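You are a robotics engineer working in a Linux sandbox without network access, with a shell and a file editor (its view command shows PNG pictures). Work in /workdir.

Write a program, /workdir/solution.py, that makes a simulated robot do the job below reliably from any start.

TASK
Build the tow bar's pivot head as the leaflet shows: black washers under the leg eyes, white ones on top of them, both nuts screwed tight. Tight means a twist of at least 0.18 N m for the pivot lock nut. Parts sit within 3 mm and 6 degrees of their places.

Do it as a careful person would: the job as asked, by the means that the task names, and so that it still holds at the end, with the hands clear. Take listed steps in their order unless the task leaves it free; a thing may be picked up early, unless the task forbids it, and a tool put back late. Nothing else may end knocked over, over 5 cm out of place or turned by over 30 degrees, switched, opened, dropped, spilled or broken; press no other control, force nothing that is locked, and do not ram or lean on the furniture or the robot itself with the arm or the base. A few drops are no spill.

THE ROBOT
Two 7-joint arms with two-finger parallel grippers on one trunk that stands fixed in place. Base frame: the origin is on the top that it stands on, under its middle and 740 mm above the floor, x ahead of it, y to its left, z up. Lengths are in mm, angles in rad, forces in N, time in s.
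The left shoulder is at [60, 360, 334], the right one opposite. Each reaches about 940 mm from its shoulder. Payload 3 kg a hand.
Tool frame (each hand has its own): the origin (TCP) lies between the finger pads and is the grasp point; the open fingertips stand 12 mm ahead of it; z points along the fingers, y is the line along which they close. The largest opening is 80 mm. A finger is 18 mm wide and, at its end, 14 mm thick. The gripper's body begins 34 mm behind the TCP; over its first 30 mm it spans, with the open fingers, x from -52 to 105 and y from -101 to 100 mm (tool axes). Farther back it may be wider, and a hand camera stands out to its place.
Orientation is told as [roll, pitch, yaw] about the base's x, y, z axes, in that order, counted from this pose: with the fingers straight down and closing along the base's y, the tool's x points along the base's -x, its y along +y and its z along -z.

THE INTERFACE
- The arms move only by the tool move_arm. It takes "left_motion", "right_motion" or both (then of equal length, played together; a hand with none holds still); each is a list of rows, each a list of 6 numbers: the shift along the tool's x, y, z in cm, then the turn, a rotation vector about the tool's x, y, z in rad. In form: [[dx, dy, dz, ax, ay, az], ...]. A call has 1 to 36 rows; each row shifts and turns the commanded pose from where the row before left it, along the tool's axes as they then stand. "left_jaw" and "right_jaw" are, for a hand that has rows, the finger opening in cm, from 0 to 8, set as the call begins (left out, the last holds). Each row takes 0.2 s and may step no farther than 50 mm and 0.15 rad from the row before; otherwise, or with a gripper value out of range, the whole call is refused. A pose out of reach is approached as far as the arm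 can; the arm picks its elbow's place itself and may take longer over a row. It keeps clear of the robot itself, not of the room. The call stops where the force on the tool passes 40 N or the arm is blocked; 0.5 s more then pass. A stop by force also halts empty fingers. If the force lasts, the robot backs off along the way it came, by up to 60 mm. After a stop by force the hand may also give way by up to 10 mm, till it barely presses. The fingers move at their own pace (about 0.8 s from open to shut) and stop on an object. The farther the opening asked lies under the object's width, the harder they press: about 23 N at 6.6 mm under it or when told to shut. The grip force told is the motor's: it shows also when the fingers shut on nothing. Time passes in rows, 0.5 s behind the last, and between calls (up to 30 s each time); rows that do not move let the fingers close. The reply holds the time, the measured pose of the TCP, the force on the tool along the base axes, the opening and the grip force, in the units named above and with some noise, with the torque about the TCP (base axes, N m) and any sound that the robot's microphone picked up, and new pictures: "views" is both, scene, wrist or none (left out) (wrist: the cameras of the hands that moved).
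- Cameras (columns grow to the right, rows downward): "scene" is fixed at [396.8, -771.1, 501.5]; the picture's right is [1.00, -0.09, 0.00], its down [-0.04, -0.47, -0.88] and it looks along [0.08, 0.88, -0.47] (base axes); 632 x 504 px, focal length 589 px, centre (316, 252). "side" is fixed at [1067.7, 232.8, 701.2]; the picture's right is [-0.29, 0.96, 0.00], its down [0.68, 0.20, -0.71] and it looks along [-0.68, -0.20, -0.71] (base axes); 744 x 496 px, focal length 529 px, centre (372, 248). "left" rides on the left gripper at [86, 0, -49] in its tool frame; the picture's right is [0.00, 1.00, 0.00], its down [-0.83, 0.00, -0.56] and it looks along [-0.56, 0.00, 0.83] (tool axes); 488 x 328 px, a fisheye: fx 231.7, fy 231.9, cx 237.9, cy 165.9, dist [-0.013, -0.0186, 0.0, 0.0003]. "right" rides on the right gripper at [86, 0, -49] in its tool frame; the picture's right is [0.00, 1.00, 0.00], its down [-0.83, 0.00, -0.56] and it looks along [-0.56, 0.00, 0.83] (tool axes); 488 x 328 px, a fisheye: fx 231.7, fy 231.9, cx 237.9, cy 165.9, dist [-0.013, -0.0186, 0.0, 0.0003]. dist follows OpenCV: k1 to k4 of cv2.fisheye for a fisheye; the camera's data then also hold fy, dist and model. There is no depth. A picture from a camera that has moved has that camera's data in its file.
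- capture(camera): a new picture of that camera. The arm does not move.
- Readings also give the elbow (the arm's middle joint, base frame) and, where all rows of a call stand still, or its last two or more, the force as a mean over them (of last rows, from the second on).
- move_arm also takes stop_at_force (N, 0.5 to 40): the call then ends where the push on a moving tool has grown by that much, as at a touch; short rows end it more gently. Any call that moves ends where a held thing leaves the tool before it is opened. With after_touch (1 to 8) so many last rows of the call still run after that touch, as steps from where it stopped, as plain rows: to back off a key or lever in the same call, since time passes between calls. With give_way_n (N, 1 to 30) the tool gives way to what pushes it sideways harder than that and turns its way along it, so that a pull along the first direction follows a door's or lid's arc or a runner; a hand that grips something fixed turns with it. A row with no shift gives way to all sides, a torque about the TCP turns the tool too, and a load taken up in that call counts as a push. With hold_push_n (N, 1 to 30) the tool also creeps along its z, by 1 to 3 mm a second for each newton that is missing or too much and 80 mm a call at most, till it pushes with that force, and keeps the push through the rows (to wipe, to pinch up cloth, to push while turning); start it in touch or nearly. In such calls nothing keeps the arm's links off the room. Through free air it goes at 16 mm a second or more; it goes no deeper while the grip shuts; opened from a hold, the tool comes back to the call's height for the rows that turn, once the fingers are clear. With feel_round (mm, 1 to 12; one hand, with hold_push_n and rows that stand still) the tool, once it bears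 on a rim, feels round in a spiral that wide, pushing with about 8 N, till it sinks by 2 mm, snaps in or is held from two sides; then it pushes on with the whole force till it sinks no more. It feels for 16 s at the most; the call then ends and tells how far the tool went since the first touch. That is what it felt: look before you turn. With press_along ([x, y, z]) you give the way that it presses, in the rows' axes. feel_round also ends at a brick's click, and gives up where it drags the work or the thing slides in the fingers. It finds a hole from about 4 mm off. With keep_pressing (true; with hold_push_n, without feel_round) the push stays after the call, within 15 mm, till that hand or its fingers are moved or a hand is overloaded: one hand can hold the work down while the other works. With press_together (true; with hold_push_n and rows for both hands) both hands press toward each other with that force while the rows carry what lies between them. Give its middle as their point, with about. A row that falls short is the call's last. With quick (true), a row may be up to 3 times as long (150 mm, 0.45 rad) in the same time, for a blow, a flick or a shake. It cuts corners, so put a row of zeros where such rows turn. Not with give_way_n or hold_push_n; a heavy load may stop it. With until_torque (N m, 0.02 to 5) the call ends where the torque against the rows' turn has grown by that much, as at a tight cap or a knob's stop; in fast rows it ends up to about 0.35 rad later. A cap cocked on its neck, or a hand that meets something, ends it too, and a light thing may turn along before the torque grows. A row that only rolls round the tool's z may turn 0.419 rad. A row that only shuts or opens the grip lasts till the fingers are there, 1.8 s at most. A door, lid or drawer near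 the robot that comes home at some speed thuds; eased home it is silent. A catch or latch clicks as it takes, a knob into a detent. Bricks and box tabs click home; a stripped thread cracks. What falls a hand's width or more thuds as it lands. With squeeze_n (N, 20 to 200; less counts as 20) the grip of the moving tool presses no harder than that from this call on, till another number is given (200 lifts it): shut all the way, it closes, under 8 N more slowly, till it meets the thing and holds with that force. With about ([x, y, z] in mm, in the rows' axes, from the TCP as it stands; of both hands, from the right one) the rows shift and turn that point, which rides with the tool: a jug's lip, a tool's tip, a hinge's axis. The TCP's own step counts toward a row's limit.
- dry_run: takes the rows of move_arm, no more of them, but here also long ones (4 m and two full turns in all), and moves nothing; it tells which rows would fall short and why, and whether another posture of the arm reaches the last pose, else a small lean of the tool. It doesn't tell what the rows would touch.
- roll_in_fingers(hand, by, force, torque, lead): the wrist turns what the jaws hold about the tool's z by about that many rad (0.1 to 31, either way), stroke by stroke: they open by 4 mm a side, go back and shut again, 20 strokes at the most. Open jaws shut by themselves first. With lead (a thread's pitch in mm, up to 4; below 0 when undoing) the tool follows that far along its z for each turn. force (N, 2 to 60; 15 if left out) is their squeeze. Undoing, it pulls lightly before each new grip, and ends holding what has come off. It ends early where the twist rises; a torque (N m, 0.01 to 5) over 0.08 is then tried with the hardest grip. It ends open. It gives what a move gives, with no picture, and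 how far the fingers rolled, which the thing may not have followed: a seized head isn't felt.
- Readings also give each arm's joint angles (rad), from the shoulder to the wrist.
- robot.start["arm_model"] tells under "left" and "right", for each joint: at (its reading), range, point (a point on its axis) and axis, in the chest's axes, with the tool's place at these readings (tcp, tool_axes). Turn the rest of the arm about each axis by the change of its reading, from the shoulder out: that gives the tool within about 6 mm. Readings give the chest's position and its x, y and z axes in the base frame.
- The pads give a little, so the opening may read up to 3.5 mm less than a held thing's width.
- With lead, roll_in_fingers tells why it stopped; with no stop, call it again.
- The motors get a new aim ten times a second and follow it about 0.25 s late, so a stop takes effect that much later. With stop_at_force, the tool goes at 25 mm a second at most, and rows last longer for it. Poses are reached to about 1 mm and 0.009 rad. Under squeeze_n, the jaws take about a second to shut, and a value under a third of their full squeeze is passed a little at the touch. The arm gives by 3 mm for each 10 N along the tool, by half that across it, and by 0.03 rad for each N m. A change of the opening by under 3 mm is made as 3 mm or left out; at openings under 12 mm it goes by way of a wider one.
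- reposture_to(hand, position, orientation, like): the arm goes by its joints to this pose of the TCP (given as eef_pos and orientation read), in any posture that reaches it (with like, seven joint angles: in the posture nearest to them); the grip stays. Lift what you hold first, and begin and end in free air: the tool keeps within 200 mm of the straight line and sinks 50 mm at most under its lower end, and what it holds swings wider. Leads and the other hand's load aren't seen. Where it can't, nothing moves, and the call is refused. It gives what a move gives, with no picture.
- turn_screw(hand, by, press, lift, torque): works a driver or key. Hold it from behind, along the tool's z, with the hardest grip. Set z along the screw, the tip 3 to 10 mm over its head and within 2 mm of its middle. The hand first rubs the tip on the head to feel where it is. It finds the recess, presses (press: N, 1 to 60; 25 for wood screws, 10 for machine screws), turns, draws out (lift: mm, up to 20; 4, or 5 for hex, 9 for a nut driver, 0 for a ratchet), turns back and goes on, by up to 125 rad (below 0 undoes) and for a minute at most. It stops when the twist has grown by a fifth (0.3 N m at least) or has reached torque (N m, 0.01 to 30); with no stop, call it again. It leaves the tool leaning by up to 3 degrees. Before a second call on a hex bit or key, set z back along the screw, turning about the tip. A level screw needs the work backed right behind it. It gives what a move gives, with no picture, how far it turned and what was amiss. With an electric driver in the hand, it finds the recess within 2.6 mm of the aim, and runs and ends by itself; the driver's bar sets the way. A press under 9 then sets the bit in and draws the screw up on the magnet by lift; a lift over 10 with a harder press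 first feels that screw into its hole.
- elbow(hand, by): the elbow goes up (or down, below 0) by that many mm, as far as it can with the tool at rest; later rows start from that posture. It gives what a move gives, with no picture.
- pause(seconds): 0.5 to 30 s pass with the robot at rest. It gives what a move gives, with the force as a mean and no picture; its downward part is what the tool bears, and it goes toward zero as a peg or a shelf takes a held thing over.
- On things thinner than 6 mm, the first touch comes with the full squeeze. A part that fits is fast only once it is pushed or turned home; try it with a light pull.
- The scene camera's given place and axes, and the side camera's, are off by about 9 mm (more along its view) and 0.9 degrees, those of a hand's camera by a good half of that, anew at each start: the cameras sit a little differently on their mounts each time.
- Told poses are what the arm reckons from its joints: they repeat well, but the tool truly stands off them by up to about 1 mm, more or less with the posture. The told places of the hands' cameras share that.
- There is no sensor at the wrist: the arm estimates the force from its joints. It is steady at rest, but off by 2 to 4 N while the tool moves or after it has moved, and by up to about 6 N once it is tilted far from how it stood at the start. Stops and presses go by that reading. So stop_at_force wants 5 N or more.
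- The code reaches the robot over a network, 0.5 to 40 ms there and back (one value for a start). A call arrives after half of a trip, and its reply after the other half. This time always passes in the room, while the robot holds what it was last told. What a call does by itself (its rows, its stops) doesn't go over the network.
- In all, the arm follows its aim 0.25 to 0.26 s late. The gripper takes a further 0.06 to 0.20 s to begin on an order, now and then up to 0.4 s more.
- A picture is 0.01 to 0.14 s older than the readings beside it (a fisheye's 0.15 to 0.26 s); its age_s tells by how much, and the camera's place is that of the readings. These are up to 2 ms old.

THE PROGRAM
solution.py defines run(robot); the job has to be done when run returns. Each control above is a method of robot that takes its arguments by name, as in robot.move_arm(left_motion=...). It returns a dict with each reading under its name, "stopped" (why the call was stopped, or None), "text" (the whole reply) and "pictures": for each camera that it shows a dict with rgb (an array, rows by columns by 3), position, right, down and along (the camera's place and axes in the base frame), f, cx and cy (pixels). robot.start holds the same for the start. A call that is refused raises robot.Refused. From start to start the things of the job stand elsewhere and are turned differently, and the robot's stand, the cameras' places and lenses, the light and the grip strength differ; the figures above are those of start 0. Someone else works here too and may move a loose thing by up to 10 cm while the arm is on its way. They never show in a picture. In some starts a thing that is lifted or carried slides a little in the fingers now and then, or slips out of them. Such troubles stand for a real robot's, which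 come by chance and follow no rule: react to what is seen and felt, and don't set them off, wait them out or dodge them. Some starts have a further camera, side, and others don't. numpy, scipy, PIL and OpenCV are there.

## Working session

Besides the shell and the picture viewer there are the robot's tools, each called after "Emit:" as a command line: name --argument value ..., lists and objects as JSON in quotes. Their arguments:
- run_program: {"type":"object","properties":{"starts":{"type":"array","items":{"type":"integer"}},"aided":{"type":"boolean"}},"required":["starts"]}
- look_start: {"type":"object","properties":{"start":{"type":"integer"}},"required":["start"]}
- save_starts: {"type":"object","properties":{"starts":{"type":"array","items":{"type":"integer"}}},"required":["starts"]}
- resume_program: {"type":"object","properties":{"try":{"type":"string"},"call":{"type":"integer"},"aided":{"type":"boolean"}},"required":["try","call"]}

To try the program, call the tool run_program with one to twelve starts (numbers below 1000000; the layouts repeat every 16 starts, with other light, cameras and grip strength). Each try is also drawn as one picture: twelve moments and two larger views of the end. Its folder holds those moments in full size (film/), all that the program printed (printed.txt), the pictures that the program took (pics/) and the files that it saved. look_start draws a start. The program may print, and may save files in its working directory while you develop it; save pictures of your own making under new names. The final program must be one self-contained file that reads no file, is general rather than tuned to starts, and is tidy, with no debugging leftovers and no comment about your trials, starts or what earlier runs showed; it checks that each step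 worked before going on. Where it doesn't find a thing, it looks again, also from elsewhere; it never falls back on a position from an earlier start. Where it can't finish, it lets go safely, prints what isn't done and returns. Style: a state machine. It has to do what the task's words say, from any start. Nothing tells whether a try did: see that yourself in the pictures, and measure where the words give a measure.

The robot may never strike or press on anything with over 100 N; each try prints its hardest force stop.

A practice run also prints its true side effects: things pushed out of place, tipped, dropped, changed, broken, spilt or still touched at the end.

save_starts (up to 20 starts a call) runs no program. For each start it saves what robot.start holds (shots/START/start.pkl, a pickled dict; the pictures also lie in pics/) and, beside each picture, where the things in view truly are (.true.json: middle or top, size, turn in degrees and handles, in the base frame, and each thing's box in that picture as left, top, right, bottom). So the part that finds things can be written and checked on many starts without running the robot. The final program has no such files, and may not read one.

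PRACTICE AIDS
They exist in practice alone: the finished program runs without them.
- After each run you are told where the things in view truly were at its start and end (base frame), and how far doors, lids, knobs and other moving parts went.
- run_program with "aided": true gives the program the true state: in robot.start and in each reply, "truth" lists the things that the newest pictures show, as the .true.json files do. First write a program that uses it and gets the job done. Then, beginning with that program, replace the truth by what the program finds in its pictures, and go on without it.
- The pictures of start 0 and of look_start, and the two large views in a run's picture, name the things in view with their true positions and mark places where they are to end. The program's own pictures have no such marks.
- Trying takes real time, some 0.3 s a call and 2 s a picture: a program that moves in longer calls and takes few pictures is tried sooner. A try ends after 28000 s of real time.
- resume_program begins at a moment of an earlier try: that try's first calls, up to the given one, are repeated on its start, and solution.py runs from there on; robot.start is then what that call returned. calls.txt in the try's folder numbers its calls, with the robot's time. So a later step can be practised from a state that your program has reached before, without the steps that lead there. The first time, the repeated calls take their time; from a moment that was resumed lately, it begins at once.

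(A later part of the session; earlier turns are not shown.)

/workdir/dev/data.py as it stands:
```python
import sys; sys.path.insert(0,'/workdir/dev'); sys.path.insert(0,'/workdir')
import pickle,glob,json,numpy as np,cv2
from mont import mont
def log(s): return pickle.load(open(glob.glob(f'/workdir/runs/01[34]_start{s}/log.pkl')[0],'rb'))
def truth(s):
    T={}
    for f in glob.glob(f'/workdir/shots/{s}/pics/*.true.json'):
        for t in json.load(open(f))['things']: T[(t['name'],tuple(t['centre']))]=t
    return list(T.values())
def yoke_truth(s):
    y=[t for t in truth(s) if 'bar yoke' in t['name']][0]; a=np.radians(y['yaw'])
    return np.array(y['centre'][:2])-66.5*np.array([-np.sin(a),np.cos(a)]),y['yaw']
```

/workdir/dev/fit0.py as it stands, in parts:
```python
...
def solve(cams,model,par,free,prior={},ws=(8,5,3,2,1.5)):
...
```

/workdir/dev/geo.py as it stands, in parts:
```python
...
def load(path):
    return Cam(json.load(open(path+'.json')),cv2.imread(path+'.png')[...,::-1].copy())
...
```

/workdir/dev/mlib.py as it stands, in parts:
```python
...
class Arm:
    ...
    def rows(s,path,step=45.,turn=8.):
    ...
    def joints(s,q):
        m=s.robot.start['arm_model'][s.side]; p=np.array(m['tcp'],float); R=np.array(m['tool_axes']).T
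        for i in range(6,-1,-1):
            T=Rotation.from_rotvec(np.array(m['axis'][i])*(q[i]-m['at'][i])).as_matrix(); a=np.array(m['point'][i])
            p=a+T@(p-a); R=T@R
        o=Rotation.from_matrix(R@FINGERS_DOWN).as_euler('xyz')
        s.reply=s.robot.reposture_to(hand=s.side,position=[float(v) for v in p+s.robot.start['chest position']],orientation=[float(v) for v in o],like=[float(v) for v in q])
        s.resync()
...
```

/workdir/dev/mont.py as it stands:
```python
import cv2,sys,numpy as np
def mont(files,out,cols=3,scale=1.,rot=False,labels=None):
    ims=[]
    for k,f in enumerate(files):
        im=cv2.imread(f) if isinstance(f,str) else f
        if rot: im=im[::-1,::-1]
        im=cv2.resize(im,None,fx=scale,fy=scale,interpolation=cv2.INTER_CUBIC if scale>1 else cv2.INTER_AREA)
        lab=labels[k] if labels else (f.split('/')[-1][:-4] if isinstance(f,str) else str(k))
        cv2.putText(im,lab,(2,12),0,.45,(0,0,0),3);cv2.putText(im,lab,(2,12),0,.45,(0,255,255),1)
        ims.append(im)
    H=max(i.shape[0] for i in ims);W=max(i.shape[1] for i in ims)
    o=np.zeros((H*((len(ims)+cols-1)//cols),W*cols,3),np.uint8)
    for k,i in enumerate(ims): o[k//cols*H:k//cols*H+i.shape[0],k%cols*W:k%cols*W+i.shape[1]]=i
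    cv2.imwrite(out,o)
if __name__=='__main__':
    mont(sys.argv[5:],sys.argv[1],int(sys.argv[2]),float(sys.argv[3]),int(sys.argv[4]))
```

View /workdir/tmp/a.png

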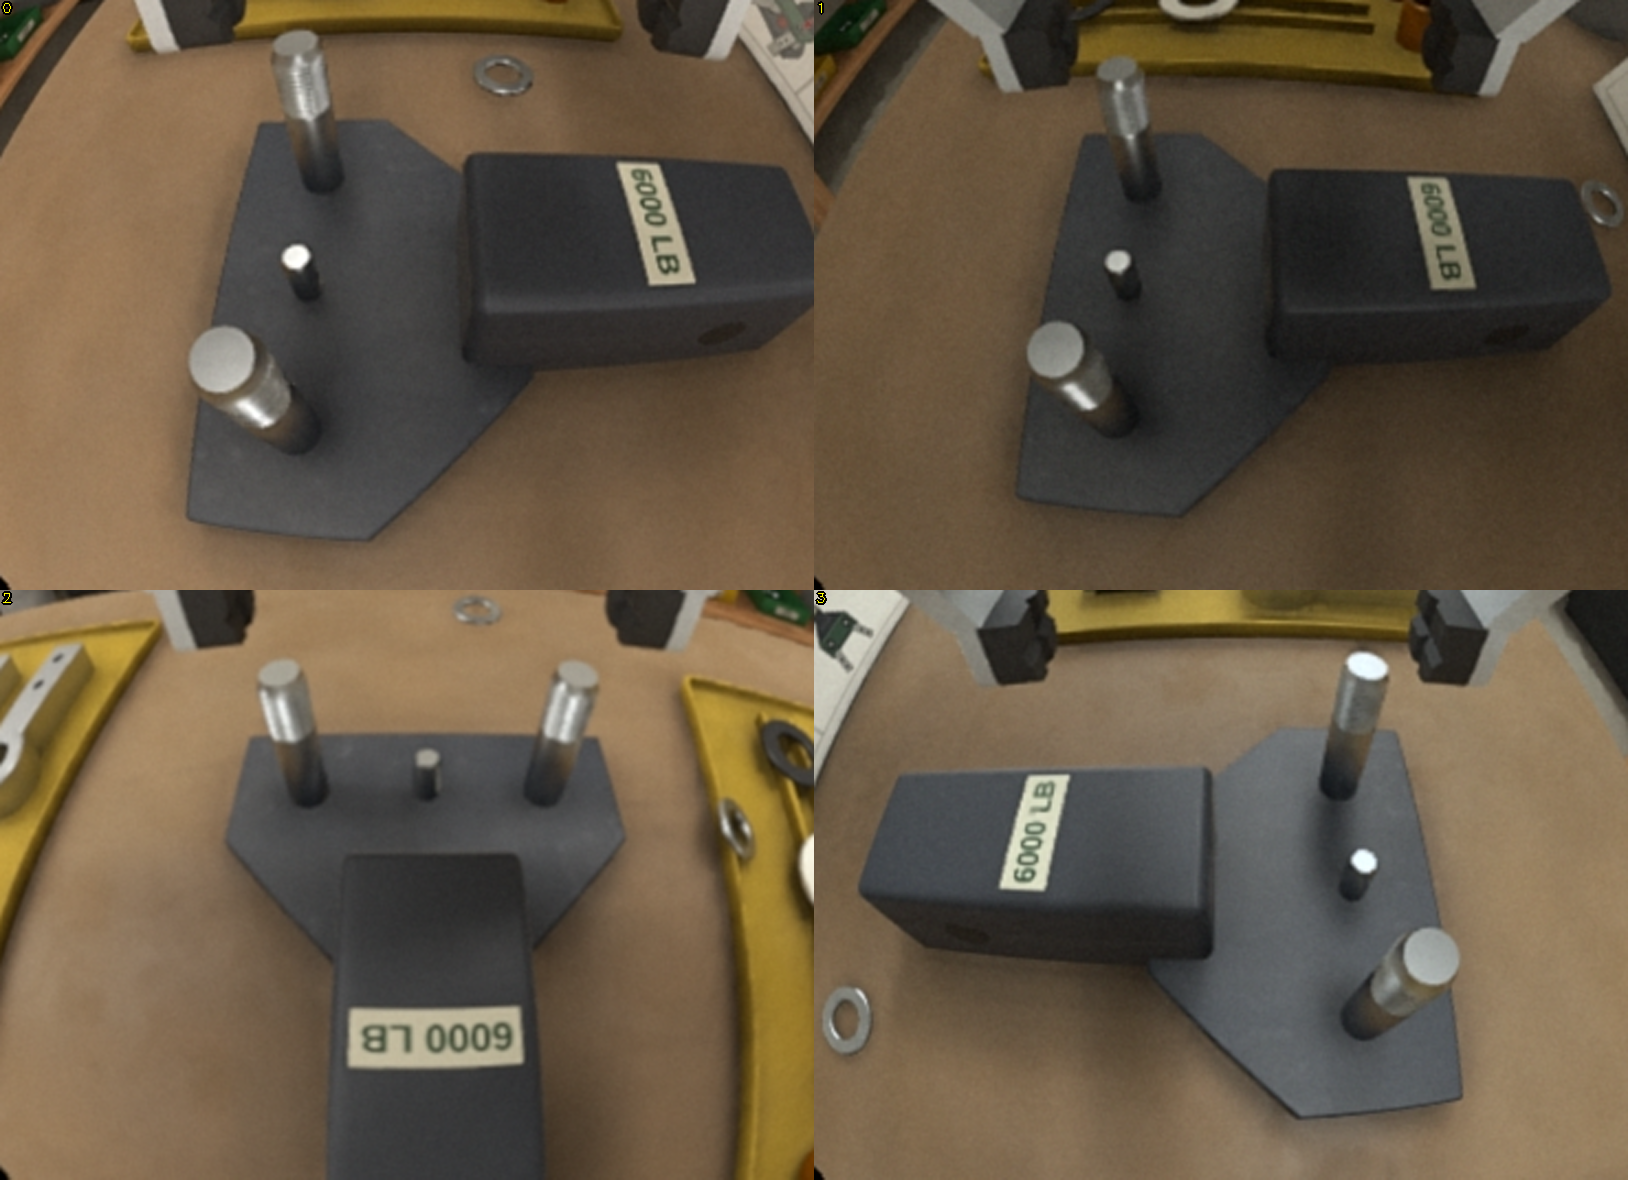

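```bash
cd /workdir; cat > dev/v0.py <<'E'
import numpy as np, cv2, copy
from scipy.spatial.transform import Rotation
UP=np.array([0.,0.,1.])
def unit(v): return v/(np.linalg.norm(v,axis=-1,keepdims=True)+1e-12)
def sample(image,uv,how=cv2.INTER_LINEAR):
    uv=np.asarray(uv,np.float32)
    return cv2.remap(image,uv[...,0],uv[...,1],how)
class Picture:
    def __init__(s,data):
        u,_,vt=np.linalg.svd(np.array([data['right'],data['down'],data['along']],float).T)
        s.told=(np.array(data['position'],float),u@vt); s.p,s.R=s.told
        s.focal=np.array([data['f'],data['fy']]); s.centre=np.array([data['cx'],data['cy']]); s.bend=np.append(data['dist'][::-1],1.)
        s.rgb=cv2.GaussianBlur(data['rgb'].astype(np.float32),(0,0),.6)
    def mounted(s,m):
        o=copy.copy(s); p,R=s.told; o.p=p+R@m[:3]; o.R=R@Rotation.from_rotvec(m[3:6],degrees=True).as_matrix(); return o
    def project(s,P):
        q=(P-s.p)@s.R; r=np.hypot(q[...,0],q[...,1])+1e-9; t=np.arctan2(r,q[...,2])
        return q[...,:2]*(t*np.polyval(s.bend,t*t)/r)[...,None]*s.focal+s.centre
    def shows(s,uv,bottom=235):
        return (uv[...,1]>3)&(uv[...,1]<bottom)&(np.linalg.norm(uv-s.centre,axis=-1)<225)
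    def edges(s,P,T,reach):
        uv=s.project(P); t=unit(s.project(P+.05*T)-uv); n=t[:,::-1]*(1,-1)
        d=np.arange(-reach-1,reach+1.01,.25); line=uv[:,None]+d[:,None]*n[:,None]
        prof=sum(sample(s.rgb,line+k*t[:,None],cv2.INTER_CUBIC) for k in(-1,0,1))/3
        g=np.linalg.norm(prof[:,4:]-prof[:,:-4],axis=2); d=d[3:-3]
        a,b,c=g[:,:-2],g[:,1:-1],g[:,2:]
        sc=b*((b>a)&(b>=c))*np.exp(-.5*(d/reach)**2); i=(np.arange(len(P)),sc.argmax(1))
        off=d[i[1]]+.125*(a[i]-c[i])/np.minimum(a[i]-2*b[i]+c[i],-1e-6)
        return uv+off[:,None]*n,n,sc[i]>4
def circle(r,z,x=0.,y=0.,side=0,n=32):
    a=2*np.pi*(np.arange(n)+.5)/n; c,s=np.cos(a),np.sin(a)
    return np.stack([x+r*c,y+r*s,z+0*a,-s,c,0*a,side+0*a],1)
def lines(pts,z,side=0,n=12):
    out=[]
    for a,b in zip(pts,pts[1:]):
        a,b=np.array([*a,z],float),np.array([*b,z],float); t=np.linspace(.08,.92,n)[:,None]
        out.append(np.hstack([a+t*(b-a),np.tile([*unit(b-a),side],(n,1))]))
    return np.vstack(out)
def box(x,y0,y1): return [(-x,y0),(x,y0),(x,y1),(-x,y1),(-x,y0)]
def turn(v): return (Rotation.from_rotvec([v[4],v[5],0],degrees=True)*Rotation.from_euler('z',v[3],degrees=True)).as_matrix()
def placed(E,v,pic):
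    R=turn(v); P=E[:,:3]@R.T+v[:3]; T=E[:,3:6]@R.T
    return pic,P,T,((pic.p-P)*np.cross(T,R[:,2])).sum(1)*E[:,6]<=0
def refine(scene,guess,spread,reaches,start=None,obs_out=None):
    guess=np.array(guess,float); v=np.array(guess if start is None else start,float); spread=np.array(spread,float); free=np.flatnonzero(spread)
    for reach in reaches:
        obs=[]; total=0
        for pic,P,T,vis in scene(v):
            q,n,ok=pic.edges(P,T,reach); vis=vis&pic.shows(q); total+=vis.sum(); ok&=vis; obs.append((q[ok],n[ok],ok))
        def res(v): return np.concatenate([((pic.project(P[ok])-q)*n).sum(1) for (pic,P,_,_),(q,n,ok) in zip(scene(v),obs)])
        r=res(v); J=np.stack([(res(v+1e-3*np.eye(len(v))[k])-r)/1e-3 for k in free],1); d=np.zeros(len(free)); pr=spread[free]**-2
        for _ in range(6):
            w=1/(1+((r+J@d)/(reach/4))**2)
            d=-np.linalg.solve(J.T@(J*w[:,None])+np.diag(pr),J.T@(w*r)+pr*(v-guess)[free])
        v[free]+=d
    if obs_out is not None: obs_out[:]=[obs,r+J@d]
    return v,(np.abs(r+J@d)<.6).sum()/max(total,1)
def draw(scene,v,scale=2):
    ims=[]
    for pic,P,T,vis in scene(v):
        im=cv2.resize(pic.rgb[...,::-1].astype(np.uint8),None,fx=scale,fy=scale,interpolation=cv2.INTER_CUBIC)
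        q,n,ok=pic.edges(P,T,1.5); uv=pic.project(P); e=np.abs(((uv-q)*n).sum(1))
        for a,o,vv,ee in zip(uv,ok,vis,e):
            if vv: cv2.circle(im,tuple(int(round(x*scale+(scale-1)/2)) for x in a),1,(0,255,0) if o and ee<.6 else (0,0,255),-1)
        ims.append(im)
    return ims
E
cat > tmp/ba.py <<'E'
import sys; sys.path.insert(0,'dev')
from data import *; from v0 import *
D=dict(W=78.3,zt=10.5,y0=-32.3,y1=21.9,y2=68.2,zb=0,Wb=78,y0b=-32,y1b=22,y2b=68,rb=6.44,rp=3.9,zp=31.7,bw=25,by0=48.4,by1=164.8,bz=48.5,lw=20.1,ly0=92.8,ly1=107.2,lz=51.4,bbw=25,bb1=165)
K=list(D)
def shape(p):
    def outline(W,y0,y1,y2): return [(-32,y2),(-W,y1),(-W,y0),(W,y0),(W,y1),(32,y2)]
    return np.vstack([circle(p['rb'],73,-46,n=24),circle(p['rb'],73,46,n=24),circle(p['rp'],p['zp'],n=12),
      lines(outline(p['W'],p['y0'],p['y1'],p['y2']),p['zt'],1),lines(outline(p['Wb'],p['y0b'],p['y1b'],p['y2b']),p['zb'],-1),
      lines(box(p['bw'],p['by0'],p['by1']),p['bz'],1),lines(box(p['lw'],p['ly0'],p['ly1']),p['lz'],0,8)])
out={};dims=[]
for s in range(16):
    L=log(s); pics=[Picture(l['pic']) for l in L if l['tag']=='cal']; sv=[Picture(l['pic']) for l in L if l['tag']=='survey']
    xy,ya=yoke_truth(s); E=shape(D)
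    sv=[p for p in sv if p.shows(p.project(np.array([[*xy,0.]]))).all() and np.linalg.norm(p.p[:2]-xy)<260]
    def sc(ps): return lambda v:[placed(E,v,p.mounted(v[6:])) for p in ps]
    v=np.r_[xy,0,ya,0,0,np.zeros(6)]; g=v.copy(); sp=[5,5,0,2,0,0,6,6,6,.6,.6,.6]
    v,q=refine(sc(sv+pics[::2]),g,sp,(14,14,10,8,6))
    v,q=refine(sc(sv+pics),g,sp,(8,6,4,3,2,1.5,1.5),v)
    al=sv+pics; n=len(al); m=len(K)
    def sc2(v):
        E=shape(dict(zip(K,v[12:12+m]))); o=[]
        for j,p in enumerate(al):
            w=v[:6].copy(); w[:3]+=v[12+m+3*j:15+m+3*j]; o.append(placed(E,w,p.mounted(v[6:12])))
        return o
    g2=np.r_[v,[D[k] for k in K],np.zeros(3*n)]; sp2=np.r_[sp,[0 if k=='zb' else 3 for k in K],np.full(3*n,.25)]
    v2,q2=refine(sc2,g2,sp2,(2,1.5,1.5))
    print(s,n,np.round(v[:2]-xy,1),round(v[3]-ya,2),np.round(v[6:],2),round(q,2),round(q2,2),np.round(v2[12+m:].reshape(-1,3).std(0),2),np.round(v2[6:9]-v[6:9],1))
    out[s]=v; dims.append(v2[12:12+m])
pickle.dump(out,open('tmp/cal.pkl','wb'))
print({k:(round(a,2),round(b,2)) for k,a,b in zip(K,np.median(dims,0).tolist(),np.std(dims,0).tolist())})
E
time python3 tmp/ba.py
```

```text
0 9 [-0.5 -0.8] -0.06 [ 5.71 -0.47  9.41 -0.14 -0.01 -0.04] 0.8 0.92 [0.13 0.17 0.15] [-0.2 -0.2  0.1]
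1 9 [ 0.  -1.2] -0.41 [-0.95 -1.38 -5.3   0.28  0.18 -0.09] 0.87 0.92 [0.06 0.11 0.05] [ 0.  -0.1  0.3]
2 9 [0.  0.4] 0.09 [ 0.56 -0.12 -5.06 -0.31  0.31 -0.44] 0.84 0.89 [0.13 0.07 0.09] [0.1 0.  0.2]
3 9 [-1.1 -2.8] -0.47 [ 4.35  0.67 -1.04  0.33 -0.49  0.45] 0.83 0.89 [0.09 0.13 0.11] [-0.2 -0.2  0.2]
4 9 [ 0.9 -1.4] -0.33 [  6.15   1.56 -14.26  -0.43   0.21  -0.29] 0.88 0.91 [0.1  0.08 0.08] [-0.2 -0.1  0.2]
5 11 [ 0.7 -0.5] -0.37 [-2.27 -0.25 -8.55 -0.18  0.48  0.32] 0.88 0.93 [0.17 0.14 0.07] [ 0.1 -0.2  0.2]
6 9 [ 0.4 -0.9] -0.1 [-2.35 -1.34  1.36  0.22  0.14  0.55] 0.85 0.89 [0.1  0.09 0.06] [-0.  -0.2  0.2]
7 9 [-0.  -0.3] -0.33 [ 4.79 -3.55 -3.32 -0.2  -0.43  0.55] 0.88 0.92 [0.1  0.06 0.07] [ 0.  -0.2  0.2]
8 8 [-0.7 -0.4] 0.01 [ 3.34  2.26 -7.79 -0.24  0.68 -0.33] 0.84 0.89 [0.1  0.11 0.07] [-0.1 -0.3  0.3]
9 11 [-0.2  0.5] -0.07 [ 5.54  1.41 -4.21 -0.   -0.29  0.4 ] 0.87 0.93 [0.15 0.05 0.05] [-0.  -0.2  0.1]
10 11 [-0.9 -0.1] -0.53 [ 3.12  1.21  1.01 -0.37  0.14  0.57] 0.85 0.91 [0.1  0.09 0.05] [ 0.  -0.1  0.2]
11 9 [-0.  -0.3] -0.21 [ 1.63 -0.75 -5.1  -0.09  0.63 -0.38] 0.87 0.9 [0.08 0.11 0.06] [ 0.  -0.2  0.2]
12 8 [-0.5  0.4] 0.16 [ 4.02 -0.67 11.2  -0.49  0.3   0.22] 0.88 0.92 [0.06 0.09 0.06] [ 0.2 -0.   0.1]
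13 9 [-0.5 -0.9] 0.12 [-0.02  3.88 -5.38 -0.29  0.24 -0.09] 0.88 0.91 [0.04 0.1  0.07] [-0.  -0.2  0.1]
14 9 [-0.4  1.2] 0.02 [-5.18  3.69 -0.74 -0.19  0.33  0.34] 0.88 0.89 [0.04 0.06 0.06] [-0.  -0.1  0.1]
15 9 [-1.  -0.3] -0.02 [ 1.01  4.79  8.6   0.32  0.52 -0.19] 0.83 0.9 [0.13 0.11 0.08] [ 0.  -0.2  0.3]
{'W': (78.11, 0.09), 'zt': (10.69, 0.18), 'y0': (-32.28, 0.11), 'y1': (21.96, 0.21), 'y2': (68.04, 0.29), 'zb': (0.0, 0.0), 'Wb': (78.0, 0.3), 'y0b': (-32.0, 0.21), 'y1b': (21.72, 0.36), 'y2b': (67.41, 0.13), 'rb': (6.39, 0.02), 'rp': (3.89, 0.05), 'zp': (31.71, 0.08), 'bw': (25.07, 0.09), 'by0': (48.66, 0.25), 'by1': (164.94, 0.28), 'bz': (47.8, 0.32), 'lw': (20.17, 0.07), 'ly0': (92.84, 0.09), 'ly1': (107.18, 0.08), 'lz': (51.0, 0.13), 'bbw': (25.0, 0.0), 'bb1': (165.0, 0.0)}
real	0m12.497s
user	0m16.700s
sys	0m0.320s
```

```bash
cd /workdir; cat > tmp/col.py <<'E'
import sys; sys.path.insert(0,'dev')
from data import *; from v0 import *
cal=pickle.load(open('tmp/cal.pkl','rb'))
R={'leg bumper':9,'pivot bushing':10,'black thrust washer':17.5,'white thrust washer':17.5,'leg eye':17.5,'pivot bolt washer':11.5,'pivot lock nut':9.6,'yoke top plate':16}
S={}; crops=[]
for s in range(16):
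    L=log(s); v=cal[s]; T=truth(s)
    for l in L:
        pic=Picture(l['pic']).mounted(v[6:]); far='F' if l['tag']=='survey' else 'N'
        def add(n,P):
            uv=pic.project(P); d=P.mean(0)-pic.p
            if pic.shows(uv).all() and np.hypot(d[0],d[1])<-d[2]*.9:
                c=np.median(sample(pic.rgb,uv[None])[0],0); S.setdefault((n,far),[]).append(np.r_[s,c]); return True
        for t in T:
            n=t['name']
            if n in R and t['tilt']<5:
                c=np.array(t['centre'],float); c[2]=t['foot_top_z'][1]; a=np.radians(t['yaw'])
                if n=='leg eye': c[:2]+=34.3*np.array([-np.sin(a),np.cos(a)])
                add(n,circle(R[n],c[2],c[0],c[1])[:,:3])
                if n=='yoke top plate': add('tray',circle(8,4,c[0]+42,c[1]-42)[:,:3])
                if n=='pivot bolt washer' and c[2]<4: add('table',circle(22,0,c[0],c[1])[:,:3])
        add('label',placed(lines(box(18.5,94,106),51),v,pic)[1]); add('block',placed(lines(box(18,60,85),51),v,pic)[1])
for k in sorted(S):
    A=np.array(S[k]); c=A[:,1:]; hsv=cv2.cvtColor((c[None]/255).astype(np.float32),cv2.COLOR_RGB2HSV)[0]; h=(hsv[:,0]+60)%360-60
    lr=np.log(c[:,0]/c[:,1]); lb=np.log((c[:,2]+1)/c[:,1]); f=lambda x:np.round(np.percentile(x,[0,5,50,95,100]),2).tolist()
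    print(f'{k[0][:18]:18}',k[1],len(A),'H',np.percentile(h,[0,5,50,95,100]).round().astype(int).tolist(),'S',f(hsv[:,1].astype(float)),'V',np.percentile(c.max(1),[0,5,50,95,100]).astype(int).tolist())
for n in('table','label','white thrust washer'):
    A=np.array(S[n,'N']); print(n,[(np.median(A[A[:,0]==s,1:],0)).astype(int).tolist() for s in range(16)])
E
python3 tmp/col.py
```

```text
black thrust washe F 59 H [21, 26, 39, 134, 173] S [0.01, 0.03, 0.11, 0.21, 0.25] V [30, 46, 65, 85, 94]
black thrust washe N 86 H [13, 27, 41, 155, 193] S [0.01, 0.02, 0.09, 0.19, 0.24] V [22, 31, 49, 69, 75]
block              F 43 H [-56, -28, 60, 254, 289] S [0.0, 0.01, 0.03, 0.1, 0.12] V [44, 52, 70, 99, 107]
block              N 96 H [-36, -17, 51, 252, 292] S [0.0, 0.01, 0.04, 0.11, 0.12] V [29, 37, 60, 84, 93]
label              F 39 H [39, 43, 48, 79, 90] S [0.08, 0.08, 0.15, 0.22, 0.24] V [127, 151, 191, 231, 240]
label              N 93 H [36, 38, 46, 66, 75] S [0.1, 0.11, 0.18, 0.24, 0.26] V [116, 128, 180, 223, 241]
leg bumper         F 28 H [4, 4, 6, 8, 9] S [0.65, 0.66, 0.69, 0.74, 0.76] V [95, 108, 147, 171, 176]
leg bumper         N 67 H [4, 4, 5, 7, 44] S [0.67, 0.69, 0.74, 0.79, 0.81] V [71, 84, 112, 145, 157]
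leg eye            F 68 H [22, 26, 45, 171, 202] S [0.0, 0.03, 0.06, 0.13, 0.15] V [114, 136, 181, 237, 254]
leg eye            N 75 H [22, 24, 44, 182, 190] S [0.0, 0.01, 0.06, 0.13, 0.15] V [70, 110, 176, 240, 254]
pivot bolt washer  F 57 H [27, 34, 41, 161, 186] S [0.01, 0.02, 0.1, 0.23, 0.25] V [88, 107, 164, 248, 254]
pivot bolt washer  N 100 H [29, 35, 43, 89, 185] S [0.0, 0.04, 0.12, 0.23, 0.27] V [52, 74, 128, 240, 254]
pivot bushing      F 67 H [31, 32, 34, 41, 45] S [0.32, 0.47, 0.66, 0.74, 0.78] V [63, 93, 146, 205, 231]
pivot bushing      N 111 H [29, 30, 32, 36, 37] S [0.6, 0.63, 0.72, 0.83, 0.9] V [57, 73, 119, 182, 221]
pivot lock nut     F 29 H [-59, 0, 220, 255, 268] S [0.02, 0.03, 0.09, 0.22, 0.24] V [61, 79, 92, 121, 126]
pivot lock nut     N 93 H [204, 214, 222, 226, 229] S [0.2, 0.25, 0.39, 0.53, 0.57] V [55, 68, 105, 148, 167]
table              F 50 H [28, 30, 31, 33, 35] S [0.31, 0.35, 0.42, 0.47, 0.49] V [82, 93, 121, 157, 179]
table              N 93 H [28, 30, 31, 34, 38] S [0.29, 0.36, 0.43, 0.49, 0.59] V [58, 77, 106, 145, 167]
tray               F 32 H [40, 41, 43, 47, 47] S [0.64, 0.67, 0.71, 0.75, 0.77] V [104, 109, 148, 192, 193]
tray               N 32 H [41, 41, 43, 47, 47] S [0.67, 0.69, 0.73, 0.77, 0.8] V [75, 105, 143, 174, 183]
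white thrust washe F 111 H [32, 39, 44, 71, 110] S [0.0, 0.01, 0.14, 0.22, 0.23] V [131, 156, 219, 254, 254]
white thrust washe N 76 H [32, 34, 43, 64, 70] S [0.07, 0.08, 0.15, 0.24, 0.26] V [110, 134, 190, 237, 254]
yoke top plate     F 19 H [97, 102, 118, 139, 140] S [0.17, 0.18, 0.21, 0.24, 0.24] V [68, 80, 105, 133, 134]
yoke top plate     N 32 H [98, 102, 117, 136, 137] S [0.21, 0.22, 0.25, 0.3, 0.32] V [38, 50, 69, 89, 93]
table [[104, 81, 55], [125, 96, 69], [113, 89, 62], [118, 97, 71], [101, 79, 56], [101, 80, 57], [96, 82, 66], [138, 109, 80], [80, 63, 44], [116, 92, 65], [101, 81, 59], [151, 118, 86], [96, 75, 52], [121, 102, 78], [106, 84, 61], [76, 59, 40]]
label [[180, 171, 147], [194, 180, 157], [177, 169, 143], [167, 165, 146], [175, 163, 132], [168, 159, 132], [192, 193, 172], [195, 188, 163], [151, 147, 124], [181, 171, 143], [171, 165, 142], [219, 210, 182], [193, 182, 152], [204, 206, 183], [165, 157, 135], [119, 113, 91]]
white thrust washer [[172, 164, 145], [196, 180, 162], [178, 169, 147], [187, 184, 168], [188, 173, 144], [212, 201, 175], [193, 194, 179], [215, 208, 187], [158, 153, 135], [212, 201, 173], [192, 186, 167], [213, 203, 182], [153, 142, 119], [197, 197, 181], [181, 173, 155], [132, 126, 107]]
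```

```bash
cd /workdir; cat > tmp/wash.py <<'E'
import sys; sys.path.insert(0,'dev')
from data import *; from v0 import *
cal=pickle.load(open('tmp/cal.pkl','rb')); rows=[]
for s in range(16):
    L=log(s); v=cal[s]
    for t in truth(s):
        if 'bolt washer' not in t['name']: continue
        c=np.array(t['centre'],float); ims=[]
        g=np.linspace(-28,28,84); G=c+np.stack([*np.meshgrid(g,-g),np.zeros((84,84))],-1)
        for l in L:
            pic=Picture(l['pic']).mounted(v[6:]); d=c-pic.p
            if pic.shows(pic.project(c)) and np.hypot(d[0],d[1])<-d[2]*1.15 and (l['tag']=='survey' or 'bolt w' in l['tag']):
                im=sample(l['pic']['rgb'],pic.project(G),cv2.INTER_CUBIC)[...,::-1].copy(); cv2.putText(im,f"{s}{l['tag'][0]}",(1,9),0,.3,(0,255,255)); ims.append(im)
        ims=(ims[:3]+ims[-2:] if len(ims)>5 else ims)+[np.zeros((84,84,3),np.uint8)]*5
        rows.append(np.hstack(ims[:5]+[np.zeros((84,6,3),np.uint8)]))
cv2.imwrite('tmp/a.png',np.vstack([np.hstack(rows[i:i+4]) for i in range(0,32,4)]))
E
python3 tmp/wash.py
```

```text
(no output)
```

View /workdir/tmp/a.png

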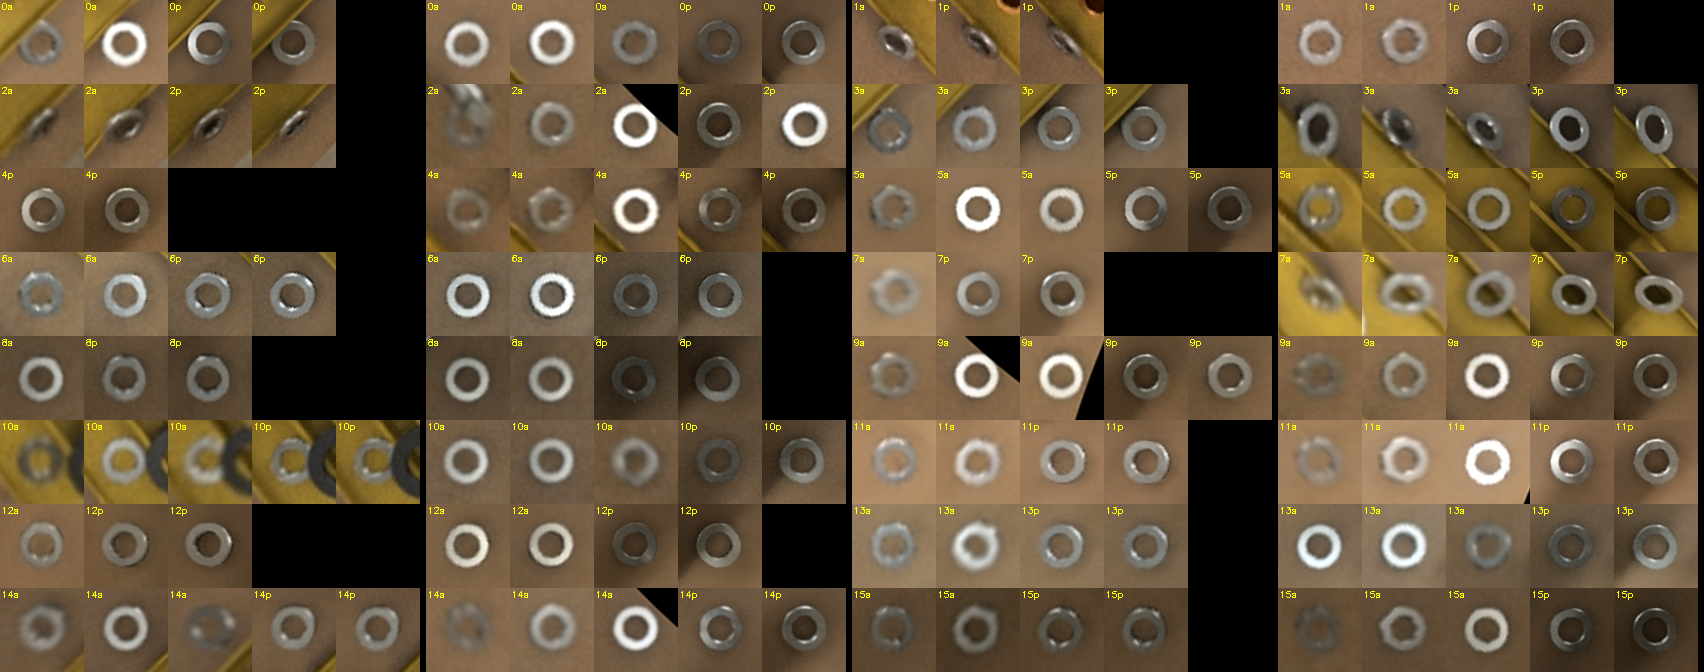

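```bash
cd /workdir; cat > tmp/cl.py <<'E'
import sys; sys.path.insert(0,'dev')
from data import *; from v0 import *
cal=pickle.load(open('tmp/cal.pkl','rb')); rows=[]
for n,w in(('lock nut',22),('bushing',28),('bumper',28),('black',32),('leg eye',36)):
  ims=[]
  for s in (0,8,7,13):
    L=log(s); v=cal[s]
    for l in L:
        if n not in l['tag']: continue
        pic=Picture(l['pic']).mounted(v[6:]); t=min([t for t in truth(s) if n in t['name']],key=lambda t:np.linalg.norm(t['centre'][:2]-l['p'][:2]+0*l['p'][:2]) if n!='lock nut' else -t['centre'][0])
        c=np.array(t['centre'],float); c[2]=t['foot_top_z'][1]
        if n=='leg eye': c[:2]+=34.3*np.array([-.707,.707])
        g=np.linspace(-w,w,200); G=c+np.stack([*np.meshgrid(g,-g),np.zeros((200,200))],-1)
        ims.append(sample(l['pic']['rgb'],pic.project(G),cv2.INTER_CUBIC)[...,::-1])
  rows.append(np.hstack(ims))
cv2.imwrite('tmp/a.png',np.vstack(rows))
E
python3 tmp/cl.py
```

```text
(no output)
```

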